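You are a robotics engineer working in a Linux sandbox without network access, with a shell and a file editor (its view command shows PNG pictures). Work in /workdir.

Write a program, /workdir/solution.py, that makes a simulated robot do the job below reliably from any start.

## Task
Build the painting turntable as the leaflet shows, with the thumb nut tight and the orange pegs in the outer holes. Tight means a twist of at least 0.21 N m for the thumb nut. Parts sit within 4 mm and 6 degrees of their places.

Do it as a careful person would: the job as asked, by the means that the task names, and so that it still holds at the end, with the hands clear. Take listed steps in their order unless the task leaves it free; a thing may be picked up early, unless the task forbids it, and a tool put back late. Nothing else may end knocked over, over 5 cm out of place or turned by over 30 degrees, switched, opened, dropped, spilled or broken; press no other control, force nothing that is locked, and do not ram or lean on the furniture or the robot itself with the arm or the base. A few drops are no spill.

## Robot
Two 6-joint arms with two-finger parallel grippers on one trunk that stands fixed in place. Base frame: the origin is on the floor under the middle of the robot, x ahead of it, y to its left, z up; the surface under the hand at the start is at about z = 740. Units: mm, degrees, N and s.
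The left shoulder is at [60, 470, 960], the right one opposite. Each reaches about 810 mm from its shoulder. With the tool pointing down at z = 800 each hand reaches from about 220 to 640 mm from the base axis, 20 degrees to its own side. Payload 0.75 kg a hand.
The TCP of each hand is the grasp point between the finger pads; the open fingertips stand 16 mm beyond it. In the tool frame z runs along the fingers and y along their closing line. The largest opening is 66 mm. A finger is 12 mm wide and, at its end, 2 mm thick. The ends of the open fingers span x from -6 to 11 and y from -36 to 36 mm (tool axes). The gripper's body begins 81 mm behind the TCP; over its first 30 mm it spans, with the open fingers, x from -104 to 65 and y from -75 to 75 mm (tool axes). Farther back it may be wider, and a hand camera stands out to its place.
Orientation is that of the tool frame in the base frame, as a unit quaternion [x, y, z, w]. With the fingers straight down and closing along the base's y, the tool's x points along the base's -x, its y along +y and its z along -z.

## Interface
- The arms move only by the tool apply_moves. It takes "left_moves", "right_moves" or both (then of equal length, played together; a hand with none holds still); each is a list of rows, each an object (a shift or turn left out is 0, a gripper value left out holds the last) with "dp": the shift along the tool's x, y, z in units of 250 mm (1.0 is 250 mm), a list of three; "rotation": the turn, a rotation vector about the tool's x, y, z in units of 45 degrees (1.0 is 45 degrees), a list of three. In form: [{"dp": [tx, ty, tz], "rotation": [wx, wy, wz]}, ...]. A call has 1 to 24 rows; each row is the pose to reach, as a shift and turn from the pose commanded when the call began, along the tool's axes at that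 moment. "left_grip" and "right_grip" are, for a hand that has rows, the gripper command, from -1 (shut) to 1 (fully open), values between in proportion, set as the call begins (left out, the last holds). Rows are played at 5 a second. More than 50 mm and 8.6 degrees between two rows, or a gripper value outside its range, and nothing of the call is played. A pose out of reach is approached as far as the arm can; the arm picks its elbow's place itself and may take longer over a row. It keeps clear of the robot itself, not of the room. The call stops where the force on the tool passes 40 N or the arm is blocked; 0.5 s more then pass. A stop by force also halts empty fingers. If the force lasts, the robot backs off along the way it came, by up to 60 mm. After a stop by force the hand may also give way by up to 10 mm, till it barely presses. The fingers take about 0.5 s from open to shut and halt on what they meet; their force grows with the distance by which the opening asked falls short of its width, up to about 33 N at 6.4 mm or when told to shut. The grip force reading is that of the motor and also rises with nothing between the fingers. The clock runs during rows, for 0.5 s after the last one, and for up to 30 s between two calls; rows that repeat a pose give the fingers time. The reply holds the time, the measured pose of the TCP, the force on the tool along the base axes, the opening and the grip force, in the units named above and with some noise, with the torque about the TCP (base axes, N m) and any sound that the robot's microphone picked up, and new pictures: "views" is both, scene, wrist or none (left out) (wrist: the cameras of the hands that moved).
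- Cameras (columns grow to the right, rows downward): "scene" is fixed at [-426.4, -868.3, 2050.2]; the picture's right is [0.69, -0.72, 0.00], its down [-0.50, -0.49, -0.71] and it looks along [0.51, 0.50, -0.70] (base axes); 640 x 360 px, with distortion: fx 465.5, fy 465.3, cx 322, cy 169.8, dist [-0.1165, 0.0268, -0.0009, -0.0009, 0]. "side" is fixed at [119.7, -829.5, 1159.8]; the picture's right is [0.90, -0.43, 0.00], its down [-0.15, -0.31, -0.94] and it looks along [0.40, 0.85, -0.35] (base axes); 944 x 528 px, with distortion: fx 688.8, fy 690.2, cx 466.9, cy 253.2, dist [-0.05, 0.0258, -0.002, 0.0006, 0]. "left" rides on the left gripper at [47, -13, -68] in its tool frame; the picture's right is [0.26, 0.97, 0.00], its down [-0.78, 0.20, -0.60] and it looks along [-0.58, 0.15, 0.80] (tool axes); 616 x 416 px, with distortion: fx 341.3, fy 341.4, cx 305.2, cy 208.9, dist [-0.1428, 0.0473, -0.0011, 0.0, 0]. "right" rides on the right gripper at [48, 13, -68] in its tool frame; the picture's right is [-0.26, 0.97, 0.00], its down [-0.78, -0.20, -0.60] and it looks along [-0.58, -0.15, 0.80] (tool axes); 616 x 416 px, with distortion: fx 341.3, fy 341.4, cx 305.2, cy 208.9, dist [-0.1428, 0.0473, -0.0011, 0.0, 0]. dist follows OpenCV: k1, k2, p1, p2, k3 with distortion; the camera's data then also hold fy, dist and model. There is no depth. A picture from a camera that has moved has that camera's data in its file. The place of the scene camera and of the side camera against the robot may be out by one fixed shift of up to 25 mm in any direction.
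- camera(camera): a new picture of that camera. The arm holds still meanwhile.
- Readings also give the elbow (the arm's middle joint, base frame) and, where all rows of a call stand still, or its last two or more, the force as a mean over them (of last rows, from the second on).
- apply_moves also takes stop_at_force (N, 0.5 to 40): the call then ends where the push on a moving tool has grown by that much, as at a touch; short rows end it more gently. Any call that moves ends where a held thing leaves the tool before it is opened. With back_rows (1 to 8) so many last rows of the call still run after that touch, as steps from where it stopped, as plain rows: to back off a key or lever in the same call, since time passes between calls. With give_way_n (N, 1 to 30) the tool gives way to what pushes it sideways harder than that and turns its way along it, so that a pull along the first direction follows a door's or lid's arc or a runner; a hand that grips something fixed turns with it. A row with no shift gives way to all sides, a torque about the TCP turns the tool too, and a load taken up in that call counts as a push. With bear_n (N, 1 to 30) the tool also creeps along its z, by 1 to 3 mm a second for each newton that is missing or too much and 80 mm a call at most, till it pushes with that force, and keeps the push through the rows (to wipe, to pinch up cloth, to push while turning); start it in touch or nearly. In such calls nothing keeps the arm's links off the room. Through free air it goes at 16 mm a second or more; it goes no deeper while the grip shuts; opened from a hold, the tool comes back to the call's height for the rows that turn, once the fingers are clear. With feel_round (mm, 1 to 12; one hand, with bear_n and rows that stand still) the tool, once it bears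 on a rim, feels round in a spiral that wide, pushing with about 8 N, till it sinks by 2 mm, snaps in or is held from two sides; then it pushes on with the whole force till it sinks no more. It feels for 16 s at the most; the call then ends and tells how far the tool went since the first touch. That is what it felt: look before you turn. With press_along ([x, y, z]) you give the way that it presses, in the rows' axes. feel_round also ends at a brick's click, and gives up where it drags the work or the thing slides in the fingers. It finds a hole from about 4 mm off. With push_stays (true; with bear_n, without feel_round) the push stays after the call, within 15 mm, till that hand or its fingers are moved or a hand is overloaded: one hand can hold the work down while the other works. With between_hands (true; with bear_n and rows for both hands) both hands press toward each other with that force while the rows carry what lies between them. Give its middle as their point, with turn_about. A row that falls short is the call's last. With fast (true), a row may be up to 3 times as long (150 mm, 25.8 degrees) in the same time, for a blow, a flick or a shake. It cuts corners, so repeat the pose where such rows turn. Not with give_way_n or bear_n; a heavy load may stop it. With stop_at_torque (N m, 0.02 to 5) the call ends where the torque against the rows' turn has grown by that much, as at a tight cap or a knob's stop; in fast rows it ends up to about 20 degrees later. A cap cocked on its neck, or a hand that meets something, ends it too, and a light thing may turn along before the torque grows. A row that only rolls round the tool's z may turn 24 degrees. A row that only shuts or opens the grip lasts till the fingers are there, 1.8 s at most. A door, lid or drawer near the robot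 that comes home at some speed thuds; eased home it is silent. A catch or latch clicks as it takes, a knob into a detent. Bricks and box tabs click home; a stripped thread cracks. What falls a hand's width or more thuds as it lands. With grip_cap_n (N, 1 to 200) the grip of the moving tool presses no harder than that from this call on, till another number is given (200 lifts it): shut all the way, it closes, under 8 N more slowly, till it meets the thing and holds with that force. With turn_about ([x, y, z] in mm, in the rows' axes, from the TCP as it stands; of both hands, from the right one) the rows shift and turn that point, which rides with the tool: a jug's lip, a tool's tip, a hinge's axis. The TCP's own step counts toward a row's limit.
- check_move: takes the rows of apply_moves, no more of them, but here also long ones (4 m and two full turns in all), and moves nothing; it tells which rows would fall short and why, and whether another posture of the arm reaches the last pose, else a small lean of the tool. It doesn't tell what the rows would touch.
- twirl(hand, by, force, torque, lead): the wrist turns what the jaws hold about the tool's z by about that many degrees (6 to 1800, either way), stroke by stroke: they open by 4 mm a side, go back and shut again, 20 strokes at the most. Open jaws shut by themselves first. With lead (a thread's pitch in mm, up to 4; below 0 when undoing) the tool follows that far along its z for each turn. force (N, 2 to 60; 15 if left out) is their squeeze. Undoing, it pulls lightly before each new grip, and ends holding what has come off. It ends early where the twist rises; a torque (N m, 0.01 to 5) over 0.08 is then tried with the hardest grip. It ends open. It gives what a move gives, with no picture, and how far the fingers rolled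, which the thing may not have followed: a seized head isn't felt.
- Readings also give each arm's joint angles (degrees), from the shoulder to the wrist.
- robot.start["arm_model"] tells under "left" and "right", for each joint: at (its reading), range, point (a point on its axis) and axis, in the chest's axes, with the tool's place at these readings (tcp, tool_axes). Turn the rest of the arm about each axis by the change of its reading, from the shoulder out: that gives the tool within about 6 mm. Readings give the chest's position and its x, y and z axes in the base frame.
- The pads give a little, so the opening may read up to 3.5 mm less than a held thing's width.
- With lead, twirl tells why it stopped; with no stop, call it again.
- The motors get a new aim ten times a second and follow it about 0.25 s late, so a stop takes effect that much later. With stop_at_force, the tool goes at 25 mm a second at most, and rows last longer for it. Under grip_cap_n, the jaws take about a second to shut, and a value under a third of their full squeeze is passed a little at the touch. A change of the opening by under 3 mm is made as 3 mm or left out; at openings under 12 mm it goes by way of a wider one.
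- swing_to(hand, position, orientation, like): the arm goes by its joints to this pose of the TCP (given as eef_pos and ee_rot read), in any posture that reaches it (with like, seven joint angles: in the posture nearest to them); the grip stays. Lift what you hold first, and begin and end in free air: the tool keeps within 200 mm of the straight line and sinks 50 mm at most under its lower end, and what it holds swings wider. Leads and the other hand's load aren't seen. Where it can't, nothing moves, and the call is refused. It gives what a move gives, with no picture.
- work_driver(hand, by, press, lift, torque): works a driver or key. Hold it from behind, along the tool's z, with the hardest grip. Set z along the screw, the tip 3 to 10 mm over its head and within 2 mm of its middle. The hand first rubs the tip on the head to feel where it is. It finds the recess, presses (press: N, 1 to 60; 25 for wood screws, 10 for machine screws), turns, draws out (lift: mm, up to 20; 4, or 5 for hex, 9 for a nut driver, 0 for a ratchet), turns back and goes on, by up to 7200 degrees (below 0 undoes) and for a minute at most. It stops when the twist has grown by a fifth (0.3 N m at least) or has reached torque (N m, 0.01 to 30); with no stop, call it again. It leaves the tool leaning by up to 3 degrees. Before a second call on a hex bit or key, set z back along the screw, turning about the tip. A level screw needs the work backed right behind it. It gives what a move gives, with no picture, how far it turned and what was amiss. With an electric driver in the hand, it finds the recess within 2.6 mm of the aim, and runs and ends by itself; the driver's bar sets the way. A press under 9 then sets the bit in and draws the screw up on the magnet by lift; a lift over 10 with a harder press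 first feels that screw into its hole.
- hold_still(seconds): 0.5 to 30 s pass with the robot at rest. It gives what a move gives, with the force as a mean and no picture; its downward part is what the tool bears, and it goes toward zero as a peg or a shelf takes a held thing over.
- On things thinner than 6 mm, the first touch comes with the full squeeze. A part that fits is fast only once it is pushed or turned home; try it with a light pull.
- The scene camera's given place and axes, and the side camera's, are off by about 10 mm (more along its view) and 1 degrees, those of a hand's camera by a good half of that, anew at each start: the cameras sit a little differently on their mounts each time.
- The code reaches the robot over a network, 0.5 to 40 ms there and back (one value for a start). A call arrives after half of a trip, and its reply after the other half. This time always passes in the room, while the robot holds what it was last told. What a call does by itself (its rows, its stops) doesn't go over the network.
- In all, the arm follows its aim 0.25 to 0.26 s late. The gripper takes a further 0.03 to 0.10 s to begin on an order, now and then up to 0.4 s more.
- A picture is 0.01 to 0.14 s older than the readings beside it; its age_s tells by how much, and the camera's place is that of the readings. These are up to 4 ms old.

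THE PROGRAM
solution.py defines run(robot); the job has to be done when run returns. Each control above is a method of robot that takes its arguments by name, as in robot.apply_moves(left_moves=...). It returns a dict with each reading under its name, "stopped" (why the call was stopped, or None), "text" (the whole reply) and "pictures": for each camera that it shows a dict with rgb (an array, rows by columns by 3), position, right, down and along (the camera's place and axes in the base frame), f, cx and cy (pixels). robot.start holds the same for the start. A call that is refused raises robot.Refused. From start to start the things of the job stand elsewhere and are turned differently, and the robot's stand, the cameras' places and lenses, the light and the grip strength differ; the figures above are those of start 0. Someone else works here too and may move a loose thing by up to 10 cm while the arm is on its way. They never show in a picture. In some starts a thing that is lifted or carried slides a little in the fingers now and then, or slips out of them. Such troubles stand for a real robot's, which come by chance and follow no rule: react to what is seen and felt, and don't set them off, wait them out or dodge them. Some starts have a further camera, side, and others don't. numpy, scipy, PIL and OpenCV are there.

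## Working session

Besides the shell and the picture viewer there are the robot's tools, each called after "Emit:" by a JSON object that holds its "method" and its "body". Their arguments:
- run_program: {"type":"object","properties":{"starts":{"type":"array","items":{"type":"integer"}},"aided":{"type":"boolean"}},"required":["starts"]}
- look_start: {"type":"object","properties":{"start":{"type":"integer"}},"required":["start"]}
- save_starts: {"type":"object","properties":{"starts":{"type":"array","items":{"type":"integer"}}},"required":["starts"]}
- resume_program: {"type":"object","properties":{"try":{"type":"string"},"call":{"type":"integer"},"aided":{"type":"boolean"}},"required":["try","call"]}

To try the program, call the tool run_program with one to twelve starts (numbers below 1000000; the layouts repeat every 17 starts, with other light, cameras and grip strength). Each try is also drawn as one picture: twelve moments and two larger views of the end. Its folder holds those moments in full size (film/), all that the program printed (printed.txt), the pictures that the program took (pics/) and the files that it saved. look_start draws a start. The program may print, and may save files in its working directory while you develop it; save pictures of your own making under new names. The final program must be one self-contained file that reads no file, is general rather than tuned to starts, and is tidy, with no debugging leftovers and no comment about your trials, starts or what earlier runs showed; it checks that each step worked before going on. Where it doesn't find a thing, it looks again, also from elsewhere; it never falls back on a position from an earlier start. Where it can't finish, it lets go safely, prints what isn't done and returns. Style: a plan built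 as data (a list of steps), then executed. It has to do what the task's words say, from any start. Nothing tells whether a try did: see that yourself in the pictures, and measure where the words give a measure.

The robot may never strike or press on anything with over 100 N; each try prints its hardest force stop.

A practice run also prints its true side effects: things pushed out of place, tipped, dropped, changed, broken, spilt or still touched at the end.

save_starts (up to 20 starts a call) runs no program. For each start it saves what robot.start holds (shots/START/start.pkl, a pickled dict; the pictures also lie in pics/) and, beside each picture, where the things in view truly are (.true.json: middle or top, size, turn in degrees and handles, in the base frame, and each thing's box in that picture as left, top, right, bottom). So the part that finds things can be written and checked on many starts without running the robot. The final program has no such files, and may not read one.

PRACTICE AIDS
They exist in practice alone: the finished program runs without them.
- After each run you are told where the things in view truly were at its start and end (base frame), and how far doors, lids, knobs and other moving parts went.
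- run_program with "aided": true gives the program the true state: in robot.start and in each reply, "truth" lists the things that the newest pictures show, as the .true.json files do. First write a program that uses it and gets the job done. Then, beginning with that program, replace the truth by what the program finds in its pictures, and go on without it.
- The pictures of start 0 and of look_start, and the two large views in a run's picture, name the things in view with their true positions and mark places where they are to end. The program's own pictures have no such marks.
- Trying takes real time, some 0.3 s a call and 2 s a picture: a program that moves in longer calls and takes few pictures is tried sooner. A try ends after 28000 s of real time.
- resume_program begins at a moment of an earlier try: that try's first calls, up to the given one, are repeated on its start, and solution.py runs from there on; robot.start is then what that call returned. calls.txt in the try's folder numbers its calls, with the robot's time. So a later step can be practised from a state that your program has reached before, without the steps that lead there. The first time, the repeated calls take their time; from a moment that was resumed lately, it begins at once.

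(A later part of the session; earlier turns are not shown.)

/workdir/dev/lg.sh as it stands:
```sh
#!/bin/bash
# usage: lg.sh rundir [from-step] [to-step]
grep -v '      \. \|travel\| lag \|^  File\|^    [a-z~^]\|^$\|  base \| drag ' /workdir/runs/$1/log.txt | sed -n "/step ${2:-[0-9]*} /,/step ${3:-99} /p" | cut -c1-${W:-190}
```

```bash
cd /workdir && W=190 dev/lg.sh 062_start88 20 | grep -v "host\|work\|cross" | head -60
```

```text
 858 === step 20 fit post 2 wall 2004 cpu 218
 862   grasp post (589.3 361.9 740.0 y6.9 l0.0) tool (589.7 362.0 828.2 y-173.1 l168.0) cost 5.25 opening 42
 865   see post [(589.9 361.9 739.6 y7.6 l0.0) m0.99 s1.00 t0.94] moved [ 0.6  0.  -0.4]
 869   see post [(590.0 361.9 739.2 y7.4 l0.0) m0.99 s1.00 t0.80] moved [ 0.1  0.  -0.5]
 872   shut 19.60 23.20 error [-1.39  0.74  0.68 -0.04 -0.01 -0.08]
 876   load post [(587.8 363.0 775.9 y7.4 l0.5) m0.57 s0.81 t0.00] change [ 1.44  0.04 -0.9  -0.11  0.3   0.05] or 0.63 [ 3.8 -0.1  4.6 -0.3 -1.4  0.1] width 19.60
 881   watch (376.9 -166.6 874.4 y-8.0 l131.5) 47.24 10
 883   load post [(229.2 -86.3 788.9 y-93.2 l1.5) m0.60 s0.80 t0.00] change [ 1.83 -0.01 -1.72 -0.17  0.04 -0.11] or 0.42 [  6.1  -0.    8.   -0.3 -11.2   0.1] width 19.60
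 893   above [[-0.5, 3.2, 17.4]]
 896   load post [(222.5 -85.9 769.8 y-93.2 l0.3) m0.62 s0.81 t0.01] change [ 0.73 -0.11 -0.81  0.12  0.47 -0.06] or 0.42 [ 6.3 -0.1  5.3  0.  -9.   0. ] width 19.60
 896   entered to 17.30 of 16.00 (0.5 -0.4 17.3 y0.1 l0.3) [ 0.64 -0.62 10.8 ]
 900   load post [(222.0 -85.0 781.2 y-93.4 l0.6) m0.64 s0.80 t0.06] change [-0.49  0.11  0.35 -0.23 -1.    0.19] or 0.48 [ 4.9  0.1  9.  -0.3 -4.4  0.2] width 19.60
 910   above [[0.3, 7.2, 11.0]]
 913   load post [(222.0 -78.6 762.5 y-93.1 l1.5) m0.28 s0.72 t0.08] change [ 0.23 -0.01  0.02  0.34  0.01 -0.23] or 0.40 [ 2.  -0.1  8.2  0.1 22.  -0.1] width 19.40
 913   entered to 10.11 of 16.00 (-6.3 0.2 10.1 y0.0 l1.3) [-0.14 -2.18  7.67]
 921   load post [(220.9 -78.3 730.9 y-93.3 l0.9) m0.28 s0.53 t0.02] change [ 0.29 -0.06 -0.34  0.1  -0.57 -0.05] or 0.35 [ 1.5 -0.   8.1  0.1 19.7 -0.2] width 19.40
 921   lowered to -21.82 aim -12.89 (-7.2 -1.3 -21.8 y0.0 l1.3) [ 0.18 -2.47  3.81]
 927 fitted post [(220.8 -83.0 752.6 y-3.6 l0.4) m0.24 s0.85 t0.00] off [-2.4  2.1  0.2 -0.1  0.4 -0.3]
 930 fitted post [(226.0 -87.4 753.2 y-4.2 l0.2) m0.32 s1.00 t1.00] off [ 3.1 -1.9  0.9  0.2  0.  -0.9]
 933 fitted post [(220.1 -85.1 752.7 y-1.4 l0.3) m0.21 s0.86 t0.00] off [-3.   0.   0.4  0.2  0.2  1.9]
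 935 fitted post [(220.3 -82.1 751.6 y-3.1 l0.8) m0.16 s0.86 t0.00] off [-2.9  3.  -0.7 -0.6 -0.6  0.2]
 938 fitted post [(225.2 -86.2 752.0 y-3.3 l0.9) m0.21 s0.89 t0.00] off [ 2.2 -0.7 -0.3 -0.9 -0.1 -0. ]
 938 TROUBLE fit post 2 the post was not where it had been Traceback (most recent call last):
sol.Trouble: the post was not where it had been
 955   find post [(349.7 528.2 740.0 y-0.7 l0.0) m0.07 s0.96 t0.91]
 955   find post [(610.2 528.2 740.0 y-1.2 l0.0) m0.06 s0.98 t0.89]
 955   find post [(674.3 527.0 740.0 y89.3 l0.0) m0.06 s1.00 t0.70]
 955   find post [(637.2 530.7 740.0 y26.4 l0.0) m0.04 s1.00 t0.89]
 955   find post [(627.4 528.0 740.0 y-1.5 l0.0) m0.05 s1.00 t0.93]
 955   find post [(372.3 527.9 740.0 y-0.3 l0.0) m0.07 s1.00 t0.83]
 958 !! stopped in row 10 (left hand): the force on the tool passed its limit at 40 N (the readings are from after the stop); the commanded pose is now the measured one
 958 TROUBLE fit post 2 the left arm was stopped Traceback (most recent call last):
sol.Trouble: the left arm was stopped
 975   find post [(348.4 526.7 740.0 y-1.4 l0.0) m0.09 s0.97 t0.96]
 975   find post [(679.0 528.2 740.0 y0.5 l0.0) m0.06 s1.00 t0.87]
 975   find post [(669.2 531.1 740.0 y21.1 l0.0) m0.09 s1.00 t0.94]
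 975   find post [(644.0 530.2 740.0 y77.8 l0.0) m0.07 s1.00 t0.95]
 975   find post [(382.0 526.2 740.0 y-1.1 l0.0) m0.09 s1.00 t0.77]
 975   find post [(633.6 529.0 740.0 y-1.4 l0.0) m0.05 s1.00 t0.93]
 984 !! stopped in row 11 (left hand): the force on the tool passed its limit at 40 N (the readings are from after the stop); the commanded pose is now the measured one
 984 TROUBLE fit post 2 the left arm was stopped Traceback (most recent call last):
sol.Trouble: the left arm was stopped
1001   find post [(353.9 527.5 740.0 y0.3 l0.0) m0.08 s0.92 t0.85]
1001   find post [(653.4 529.5 740.0 y-1.2 l0.0) m0.08 s1.00 t0.87]
1001   find post [(665.7 529.3 740.0 y88.7 l0.0) m0.10 s1.00 t0.84]
1001   find post [(620.8 533.1 740.0 y84.5 l0.0) m0.04 s1.00 t0.93]
1001   find post [(368.0 527.2 740.0 y-1.2 l0.0) m0.07 s1.00 t0.81]
1001   find post [(682.3 529.0 740.0 y-0.7 l0.0) m0.05 s1.00 t0.75]
1010 !! stopped in row 16 (left hand): the arm was blocked; the commanded pose is now the measured one
1010 TROUBLE fit post 2 the left arm was stopped Traceback (most recent call last):
sol.Trouble: the left arm was stopped
```

```bash
cd /workdir && sed -n '/ 876 /,/ 927 /p' runs/062_start88/log.txt | grep -v "host\|load" | cut -c1-175 | head -50; sed -n '/ 955 /,/ 958 /p' runs/062_start88/log.txt | tail -8 | cut -c1-170; ls runs/062_start88/pics | tail -40 | grep png | tr '\n' ' '
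```

```text
 876   travel left 3 3.00 17.00
 878   lag left [-2.6 -3.1  6.8]
 880   travel right 1 4.40 24.90
 881   lag right [-0.2  5.5 -0.3]
 881   watch (376.9 -166.6 874.4 y-8.0 l131.5) 47.24 10
 884       . l z861.8 e [ 8.5 -7.3 13.4] r [-1.1 -1.7  0.3] dq [ 0.08  0.17 -2.78  1.51  1.03 -0.65] tr [ 0.3  0.9  3.2 -0.7 -2.5  0.7] F [ 0. -0. 11.]  
 885       . l z861.8 e [ 6.2 -3.7 12.3] r [-1.6 -0.6  0.2] dq [ 0.47 -0.91 -0.5  -0.03 -0.31  0.35] tr [-0.2  1.8  3.4 -0.5 -2.1  0.3] F [ 2. -1. 18.]  
 886       . l z861.8 e [-1.2  1.2 -4.1] r [ 0.3 -0.2 -0.2] dq [-0.18  0.11  0.55  0.3  -0.42  0.  ] tr [ 0.2  1.3  2.6 -0.8 -1.8  0.5] F [ 1. -2. 12.]  
 887       . l z861.8 e [-0.3  1.2 -4.6] r [0.4 0.3 0.1] dq [ 0.08  0.35  0.21 -0.21 -0.13  0.09] tr [ 0.   1.   2.7 -0.5 -1.9  0.4] F [ 1. -3. 12.]  
 888       . l z861.8 e [-0.1  2.9 -4.4] r [1.  0.3 0.1] dq [ 0.06  0.48 -0.16  0.09  0.71 -0.16] tr [ 0.   0.8  3.  -0.7 -2.7  0.6] F [1. 0. 8.]  
 889       . l z861.8 e [-0.2  1.3 -4.6] r [0.7 0.1 0.2] dq [-0.02  0.54 -0.18  0.13  0.29 -0.31] tr [ 0.1  0.5  3.1 -0.8 -2.5  0.8] F [ 2. -3.  8.]  
 890       . l z861.8 e [-0.2  0.8 -4.9] r [0.3 0.1 0.2] dq [-0.01  0.33  0.31  0.03 -0.4  -0.22] tr [ 0.1  0.5  2.6 -0.7 -1.9  0.8] F [ 2. -6. 10.]  
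 891       . l z861.8 e [-0.3  2.8 -4.9] r [0.8 0.3 0.1] dq [ 0.06  0.4   0.1   0.    0.38 -0.02] tr [ 0.   0.4  2.7 -0.7 -2.5  0.7] F [ 0. -0.  5.]  
 892       . l z861.8 e [-0.5  2.1 -4.7] r [ 0.6  0.  -0.1] dq [-0.04  0.27  0.36  0.15 -0.06  0.02] tr [ 0.1  0.4  2.5 -0.8 -2.2  0.7] F [1. 1. 5.]  
 893       . l z861.8 e [-0.3  2.7 -4.6] r [0.4 0.2 0.1] dq [ 0.09  0.08  0.72 -0.1  -0.31  0.09] tr [-0.   0.5  2.  -0.6 -2.   0.6] F [ 0. -0.  1.]  
 893   above [[-0.5, 3.2, 17.4]]
 894       . l z847.8 e [-0.1 -0.9  8.8] r [-0.6  0.1  0.1] dq [ 0.06 -0.82 -0.13 -0.28  0.45  0.04] tr [ 0.   1.   2.5 -0.4 -2.1  0.6] F [ 0. -1. 11.] hold 
 896   entered to 17.30 of 16.00 (0.5 -0.4 17.3 y0.1 l0.3) [ 0.64 -0.62 10.8 ]
 897       . l z864.4 e [-0.2  0.9 -5.3] r [ 0.6  0.2 -0. ] dq [ 0.01  0.65 -0.25 -0.01  0.23  0.  ] tr [ 0.  -1.5  2.2 -0.6 -2.2  0.4] F [ 2. -6. -3.] hold 
 898       . l z877.1 e [ -0.4   2.  -10. ] r [ 0.8  0.3 -0.1] dq [ 0.03  0.84  0.29 -0.03 -0.25  0.14] tr [ 0.  -1.7  1.7 -0.6 -1.7  0.3] F [ 1. -2. -5.]  
 901       . l z861.3 e [-1.9 -5.  11. ] r [-1.3 -0.2 -0.1] dq [-0.28 -0.74 -0.6  -0.16  0.04 -0.19] tr [ 0.3  1.   3.  -0.5 -2.1  0.8] F [ 1. -1. 11.]  
 902       . l z861.3 e [ 1.5 -2.8  8.9] r [-1.2 -0.3  0. ] dq [ 0.1  -0.83 -0.04 -0.14 -0.36  0.14] tr [ 0.2  1.8  2.9 -0.4 -1.8  0.6] F [ 1. -2. 15.]  
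 903       . l z861.3 e [-0.8 -2.3  5.9] r [-0.6  0.1 -0. ] dq [-0.04 -0.35 -0.42 -0.28  0.22  0.01] tr [ 0.3  1.8  3.3 -0.2 -2.1  0.7] F [ 0. -2. 18.]  
 904       . l z861.3 e [-0.1 -1.7  4.8] r [-0.6 -0.1  0.1] dq [-0.02 -0.46 -0.01 -0.13 -0.15 -0.05] tr [ 0.3  2.1  3.1 -0.2 -1.9  0.7] F [ 0. -2. 18.]  
 905       . l z861.3 e [ 0.  -2.3  3.6] r [-0.6 -0.3  0.3] dq [-0.13 -0.25 -0.16  0.19 -0.25 -0.51] tr [ 0.4  2.   3.3 -0.5 -1.7  1.2] F [ 1. -5. 19.]  
 906       . l z861.3 e [-2.5 -1.9  2.2] r [-0.4 -0.  -0.3] dq [-0.26 -0.19 -0.03 -0.12 -0.15  0.12] tr [ 0.6  2.   3.2 -0.2 -1.7  0.8] F [-2.  1. 18.]  
 907       . l z861.3 e [-2.1 -1.7 -0.7] r [-0.3  0.  -0.3] dq [-0.19  0.09  0.02 -0.19 -0.36  0.24] tr [ 0.6  1.8  3.2 -0.1 -1.5  0.6] F [ 1. -7. 17.]  
 908       . l z861.3 e [-1.8  0.9 -5. ] r [ 0.6 -0.1 -0.4] dq [-0.22  0.46  0.04  0.24  0.05  0.14] tr [ 0.7  1.4  3.2 -0.5 -1.7  0.6] F [ 1. -7. 12.]  
 909       . l z861.3 e [-1.5  4.3 -8.6] r [ 1.4  0.2 -0.1] dq [-0.09  0.67  0.27  0.24  0.49 -0.14] tr [ 0.6  1.1  2.9 -0.6 -2.2  0.8] F [-0. -1. 10.]  
 910       . l z861.3 e [  0.5   5.3 -11.1] r [1.5 0.2 0. ] dq [ 0.1   0.78  0.53  0.32  0.16 -0.02] tr [ 0.5  0.7  2.6 -0.7 -2.   0.8] F [ 0. -4.  8.]  
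 910   above [[0.3, 7.2, 11.0]]
 911       . l z847.3 e [0.7 4.6 2.3] r [1.3 0.2 0.2] dq [ 0.12 -0.05 -0.53  0.34  1.89 -0.31] tr [ 0.4  0.8  2.8 -0.7 -2.2  0.9] F [ 1. -2.  7.] hold 
 913   entered to 10.11 of 16.00 (-6.3 0.2 10.1 y0.0 l1.3) [-0.14 -2.18  7.67]
 914       . l z846.4 e [-0.1  5.1 -9.5] r [ 1.3  0.2 -0.2] dq [0.07 0.63 0.53 0.24 0.17 0.15] tr [ 0.5  0.6  2.4 -0.8 -2.1  0.6] F [ 1. -4.  5.] hold 
 915       . l z842.4 e [-0.3  4.7 -7.6] r [ 1.   0.3 -0. ] dq [ 0.14  0.39  0.64 -0.05  0.06  0.18] tr [ 0.4  0.8  2.3 -0.5 -2.   0.6] F [ 0. -2.  5.] hold 
 916       . l z838.4 e [-0.4  4.8 -8.2] r [ 1.   0.4 -0. ] dq [ 0.13  0.42  0.7  -0.06 -0.03  0.2 ] tr [ 0.4  0.8  2.2 -0.5 -1.9  0.6] F [-1. -2.  5.] hold 
 917       . l z834.4 e [-0.5  5.3 -8.8] r [ 1.1  0.3 -0. ] dq [ 0.1   0.4   0.86  0.05 -0.12  0.14] tr [ 0.4  0.8  2.  -0.6 -1.8  0.6] F [-0. -3.  4.] hold 
 918       . l z830.4 e [-0.3  5.5 -8.3] r [ 1.1  0.4 -0.1] dq [ 0.18  0.39  0.78 -0.13  0.03  0.29] tr [ 0.3  0.8  2.1 -0.4 -2.   0.5] F [ 0. -2.  4.] hold 
 919       . l z826.4 e [-0.3  5.6 -8.8] r [1.3 0.4 0. ] dq [ 0.16  0.56  0.55 -0.04  0.25  0.15] tr [ 0.4  0.7  2.3 -0.5 -2.2  0.6] F [ 0. -2.  4.] hold 
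 921   lowered to -21.82 aim -12.89 (-7.2 -1.3 -21.8 y0.0 l1.3) [ 0.18 -2.47  3.81]
 922       . l z816.4 e [-0.4  6.6 -8.9] r [ 1.3  0.4 -0.1] dq [ 0.19  0.38  0.91 -0.08  0.07  0.31] tr [ 0.3  0.8  2.  -0.4 -2.   0.4] F [-1. -2.  4.] hold 
 924       . l z815.5 e [-0.6  3.4 -1.8] r [1.7 0.4 0.4] dq [-0.04  0.75 -1.26  0.39  2.21 -0.76] tr [ 0.6 -0.9  3.7 -0.8 -3.9  1.3] F [-0.  0. -2.] hold 
 925       . l z831.5 e [-0.8  4.5 -7.6] r [2.2 0.5 0.3] dq [-0.03  1.38 -1.33  0.4   2.17 -0.67] tr [ 0.6 -1.6  3.7 -0.8 -3.9  1.2] F [ 0. -1. -3.]  
 926       . l z847.5 e [-0.2  2.  -4.4] r [1.5 0.4 0.2] dq [ 0.    1.14 -1.42  0.18  1.8  -0.42] tr [ 0.5 -1.7  4.2 -0.7 -4.2  1.2] F [-1. -2. -3.]  
 927 fitted post [(220.8 -83.0 752.6 y-3.6 l0.4) m0.24 s0.85 t0.00] off [-2.4  2.1  0.2 -0.1  0.4 -0.3]
 955   find post [(674.3 527.0 740.0 y89.3 l0.0) m0.06 s1.00 t0.70]
 955   find post [(637.2 530.7 740.0 y26.4 l0.0) m0.04 s1.00 t0.89]
 955   find post [(627.4 528.0 740.0 y-1.5 l0.0) m0.05 s1.00 t0.93]
 955   find post [(372.3 527.9 740.0 y-0.3 l0.0) m0.07 s1.00 t0.83]
 955   travel left 1 5.00 25.00
 956   lag left [-1.  -4.5  5.4]
 957   travel left 1 5.00 25.00
 958 !! stopped in row 10 (left hand): the force on the tool passed its limit at 40 N (the readings are from after the stop); the commanded pose is now the measured one
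918_left.png 923_left.png 926_left.png 930_left.png 937_left.png 941_right.png 943_left.png 944_right.png 956_left.png 957_right.png 960_left.png 961_right.png 974_left.png 975_right.png 982_left.png 983_right.png 989_left.png 992_left.png 995_left.png 997_left.png 
```

View /workdir/runs/062_start88/film.png

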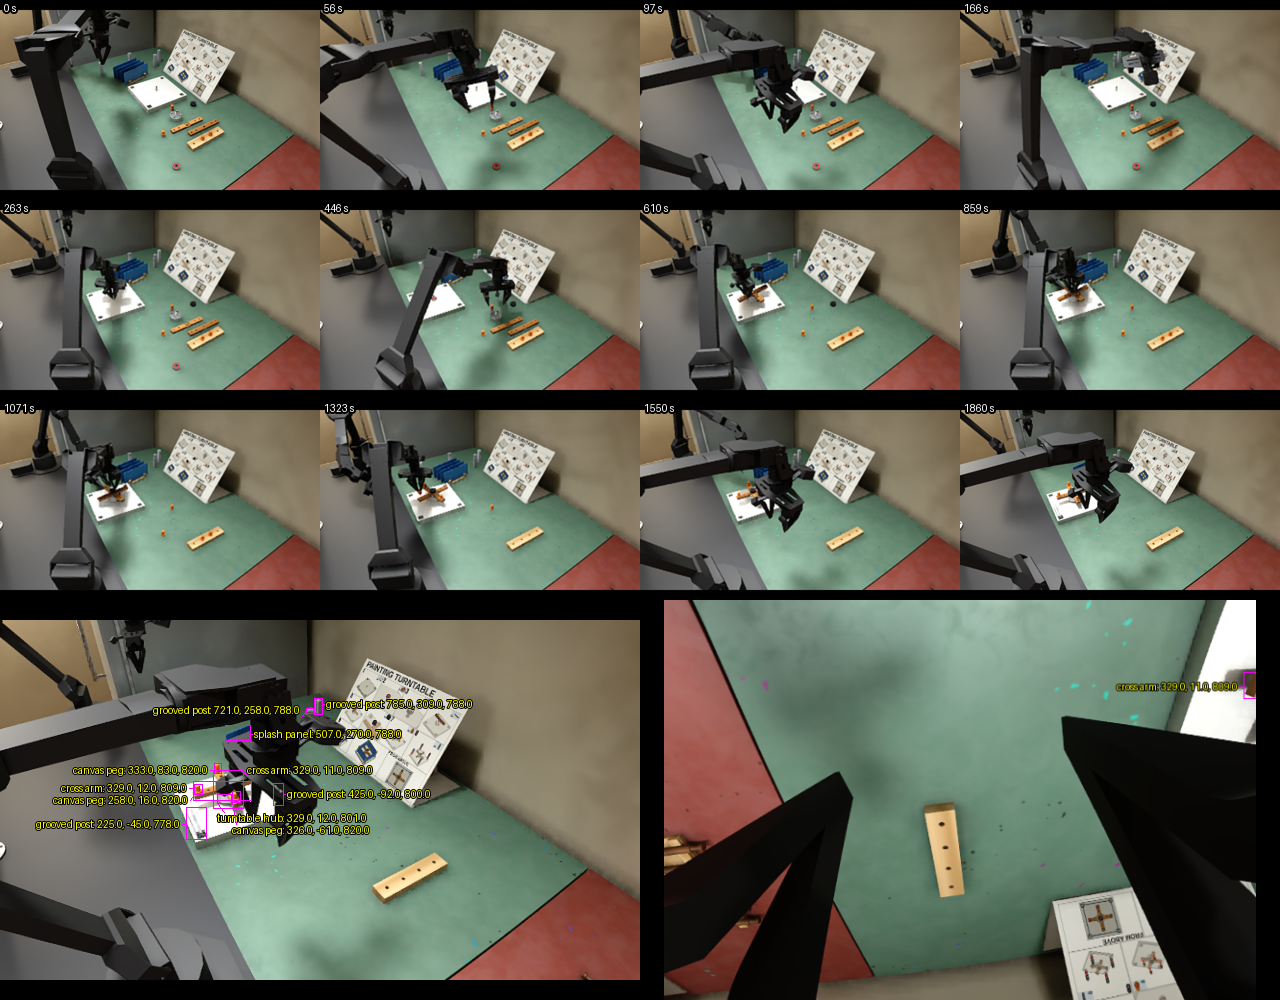

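```bash
cd /workdir && sed -n '/step 20 /,/step 21 /p' runs/062_start71/log.txt | grep -v "host\|load\|work\|cross" | cut -c1-165 | sed -n '5,32p'; sed -n '/step 20 /,/ 877 /p' runs/062_start88/log.txt | grep -v "host\|load\|work\|cross" | cut -c1-165 | tail -18; ls runs/062_start88/pics | grep png | tr '\n' ' ' | cut -c1-10; ls runs/062_start88/pics | grep '^10.*png' | tr '\n' ' '
```

```text
 875   lag left [ 1.2 -1.1  8.1]
 876   grasp post (589.3 361.9 740.0 y7.7 l0.0) tool (589.7 362.0 828.2 y-172.3 l168.0) cost 5.50 opening 42
 877   travel left 1 5.00 25.00
 878   lag left [-2.2 -0.5  2.4]
 879   see post [(589.7 361.9 739.4 y7.3 l0.0) m0.95 s1.00 t0.91] moved [ 0.4 -0.1 -0.6]
 880       . l z856.8 e [-5.7 -7.5  3. ] r [-1.3  0.4 -0.6] dq [-0.37 -0.94  1.   -1.64 -0.02  0.85] tr [ 0.2  1.1  0.1  1.5 -0.5 -0.2] F [1. 0. 1.]  
 881       . l z856.8 e [-0.8 -0.2  0.5] r [-0.2  0.3  0.1] dq [ 0.07  0.   -0.16 -0.35  0.42  0.14] tr [ 0.1  1.   0.3  1.6 -0.9 -0.3] F [-0.  1.  2.]  
 882   see post [(589.6 362.0 739.6 y7.5 l0.0) m0.93 s1.00 t0.72] moved [-0.1  0.1  0.2]
 884       . l z827.8 e [-0.9 -0.6  0.1] r [-0.1  0.   0.1] dq [-0.07 -0.15  0.25 -0.03 -0.09 -0.14] tr [ 0.2  1.1 -0.   1.5 -0.7 -0.1] F [ 1. -0.  2.] hold 
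 885   shut 19.60 24.40 error [-0.91  0.42  0.33 -0.04 -0.02  0.09]
 886       . l z834.3 e [-2.   0.8 -5.2] r [ 0.3  0.7 -0.1] dq [-0.03  0.55 -0.02  0.18  0.23 -0.03] tr [ 0.2 -1.  -0.2  1.2 -0.8  0. ] F [ 1.  1. -4.] hold 
 887       . l z850.3 e [-1.8  1.  -5.7] r [ 0.2  0.5 -0. ] dq [ 0.01  0.43  0.34  0.17 -0.27 -0.04] tr [ 0.1 -0.9 -0.6  1.2 -0.3  0. ] F [ 1. -0. -4.]  
 888       . l z866.3 e [-1.   1.1 -3.9] r [0.4 0.5 0. ] dq [-0.02  0.43 -0.02  0.32  0.14 -0.15] tr [ 0.2 -1.  -0.3  1.  -0.6  0.2] F [ 2.  0. -4.]  
 889   travel left 3 3.00 17.00
 891   lag left [  0.9  -1.5 -11.9]
 893   travel right 1 5.00 25.00
 894   lag right [-2.5 -1.6 -3. ]
 894   watch (309.2 -229.2 883.2 y-36.3 l131.1) 53.92 11
 897       . l z860.7 e [ 3.2 -2.2 18.1] r [-1.5 -0.2  0.4] dq [ 0.3  -1.61 -0.4  -0.11  0.47  0.05] tr [-0.2  2.1  0.6  0.2 -0.6 -0.2] F [ 0. -1.  1.]  
 898       . l z860.7 e [ 0.9 -0.3  1.5] r [-0.3 -0.  -0.4] dq [ 0.09 -0.32  0.33 -0.03 -0.38  0.38] tr [-0.2  2.3  0.3  0.2 -0.1 -0.5] F [ 0. -1.  1.]  
 899       . l z860.7 e [-0.2 -0.3  1. ] r [-0.3 -0.  -0. ] dq [-0.01 -0.33  0.44 -0.02 -0.44 -0.08] tr [-0.2  2.5 -0.   0.2  0.2 -0.3] F [ 0. -1.  1.]  
 900       . l z860.7 e [-0.  -0.3  0.6] r [-0.  -0.   0.1] dq [-0.03  0.07 -0.24  0.05  0.18 -0.15] tr [-0.2  2.2  0.4  0.1 -0.3 -0.2] F [ 0. -2.  2.]  
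 900   above [[0.0, -0.3, 22.6]]
 901       . l z846.7 e [ 0.5  0.3 -1. ] r [-0.   0.1  0.2] dq [ 0.08  0.05  0.08 -0.08 -0.1  -0.14] tr [-0.3  2.3  0.2  0.3 -0.1 -0.2] F [ 1. -1.  2.] hold 
 903   entered to 6.76 of 16.00 (0.4 -0.1 6.8 y-0.0 l0.3) [-0.18 -0.58  1.26]
 904       . l z842.5 e [ 0.5 -0.3 -0.5] r [-0.3 -0.  -0.1] dq [ 0.07 -0.2   0.49 -0.03 -0.63  0.08] tr [-0.3  2.5 -0.2  0.2  0.5 -0.4] F [-0. -0.  0.] hold 
 905       . l z838.5 e [0.2 0.4 0.2] r [-0.3  0.1 -0.1] dq [ 0.09 -0.43  0.78 -0.15 -0.68  0.13] tr [-0.3  2.7 -0.5  0.3  0.5 -0.4] F [-1.  4.  4.] hold 
 906       . l z834.5 e [ 0.5 -0.   4.2] r [-0.3 -0.1 -0.1] dq [ 0.03 -0.61  0.37  0.05 -0.14  0.14] tr [-0.2  2.9 -0.1  0.1  0.  -0.4] F [-1.  3.  8.] hold 
    self.travel(arm, pose)
    ~~~~~~~~~~~^^^^^^^^^^^
    arm.follow([leg[1] for leg in best[1]], [leg[2] for leg in best[1]])
    ~~~~~~~~~~^^^^^^^^^^^^^^^^^^^^^^^^^^^^^^^^^^^^^^^^^^^^^^^^^^^^^^^^^^
    self.play(rows[1:])
    ~~~~~~~~~^^^^^^^^^^
    raise Trouble('the %s arm was stopped' % self.side)
sol.Trouble: the left arm was stopped

1011       . r z1027.7 e [ 1.6  3.  -0.3] r [ 0.6 -0.2  0. ] dq [ 0.19  0.23 -0.05  0.55 -0.46  0.1 ] tr [-0.2 -0.4  0.1 -0.6  0.5 -0.1] F [ 0. -1.  3.] hold 
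1013       . r z1035.0 e [-0.2  2.5 -4.1] r [0.7 0.3 0. ] dq [-0.04  0.22  0.69  0.71 -0.72 -0.19] tr [ 0.  -1.1 -0.9 -0.7  0.8  0.3] F [ 1.  0. -3.] hold 
1014       . l z906.4 e [-2.9 -6.6 -5. ] r [ 0.4  0.7 -0.9] dq [-0.77 -0.15  1.03  0.59 -0.28  0.23] tr [ 0.8 -0.  -1.  -0.6  0.3 -0.2] F [-2.  0. -1.] hold 
1016       . l z910.0 e [-2.9 -6.5 -8.6] r [ 0.1  1.  -0.8] dq [-0.71  0.37  0.84  0.39 -0.21  0.26] tr [ 0.7 -1.3 -1.1 -0.4  0.3 -0.4] F [ 2.  0. -3.] hold 
1017       . l z924.1 e [-3.2 -6.8 -9. ] r [ 0.   1.2 -0.9] dq [-0.72  0.44  0.83  0.37 -0.06  0.18] tr [ 0.7 -1.3 -1.1 -0.4  0.2 -0.3] F [ 4.  2. -2.]  
1018       . l z938.3 e [-2.8 -5.8 -6.1] r [ 0.4  0.9 -0.6] dq [-0.73 -0.05  1.04  0.65 -0.24  0.02] tr [ 0.9 -1.  -1.5 -0.8  0.4 -0.2] F [ 2.  1. -2.]  
1019       . l z952.4 e [-1.  -5.3 -2.2] r [ 0.6  0.4 -0.8] dq [-0.73  0.01  0.12  0.68  0.1  -0.04] tr [ 1.2 -1.  -0.9 -1.   0.1 -0.1] F [10.  4.  0.]  
1019   travel left 1 5.00 25.00
1020   lag left [-3.1 -5.1  2. ]
000_left.p
1000_left.png 1009_left.png 1011_left.png 1014_left.png 1016_left.png 1018_left.png 1020_left.png 1030_left.png 1032_left.png 1034_left.png 1036_left.png 1038_left.png 1040_left.png 1043_left.png 1046_left.png 1056_left.png 1058_left.png 1060_left.png 1062_left.png 1065_left.png 1067_left.png 1070_left.png 1073_left.png 
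```

```bash
cd /workdir && ls runs/062_start88/snaps | grep '^08[789].*jpg\|^09[012].*jpg' | tr '\n' ' '; python3 - <<'E'
import cv2,numpy as np
d='/workdir/runs/062_start88/pics/'
fs=['943_left','944_right','956_left','957_right','974_left','975_right','1032_left','1034_left','1036_left']
ims=[cv2.imread(d+f+'.png') for f in fs]
ims=[cv2.putText(np.ascontiguousarray((255*(i/255.)**.6).astype('u1')),f,(5,15),0,.5,(0,255,255),1) for i,f in zip(ims,fs)]
cv2.imwrite('/workdir/tmp/o.jpg',np.vstack([np.hstack(ims[i:i+3]) for i in (0,3,6)]))
E
```

```text
0876_load_post.jpg 0883_host_base.jpg 0883_load_post.jpg 0896_load_post.jpg 0900_host_base.jpg 0900_load_post.jpg 0913_load_post.jpg 0921_load_post.jpg 0927_fitted_post.jpg 
```

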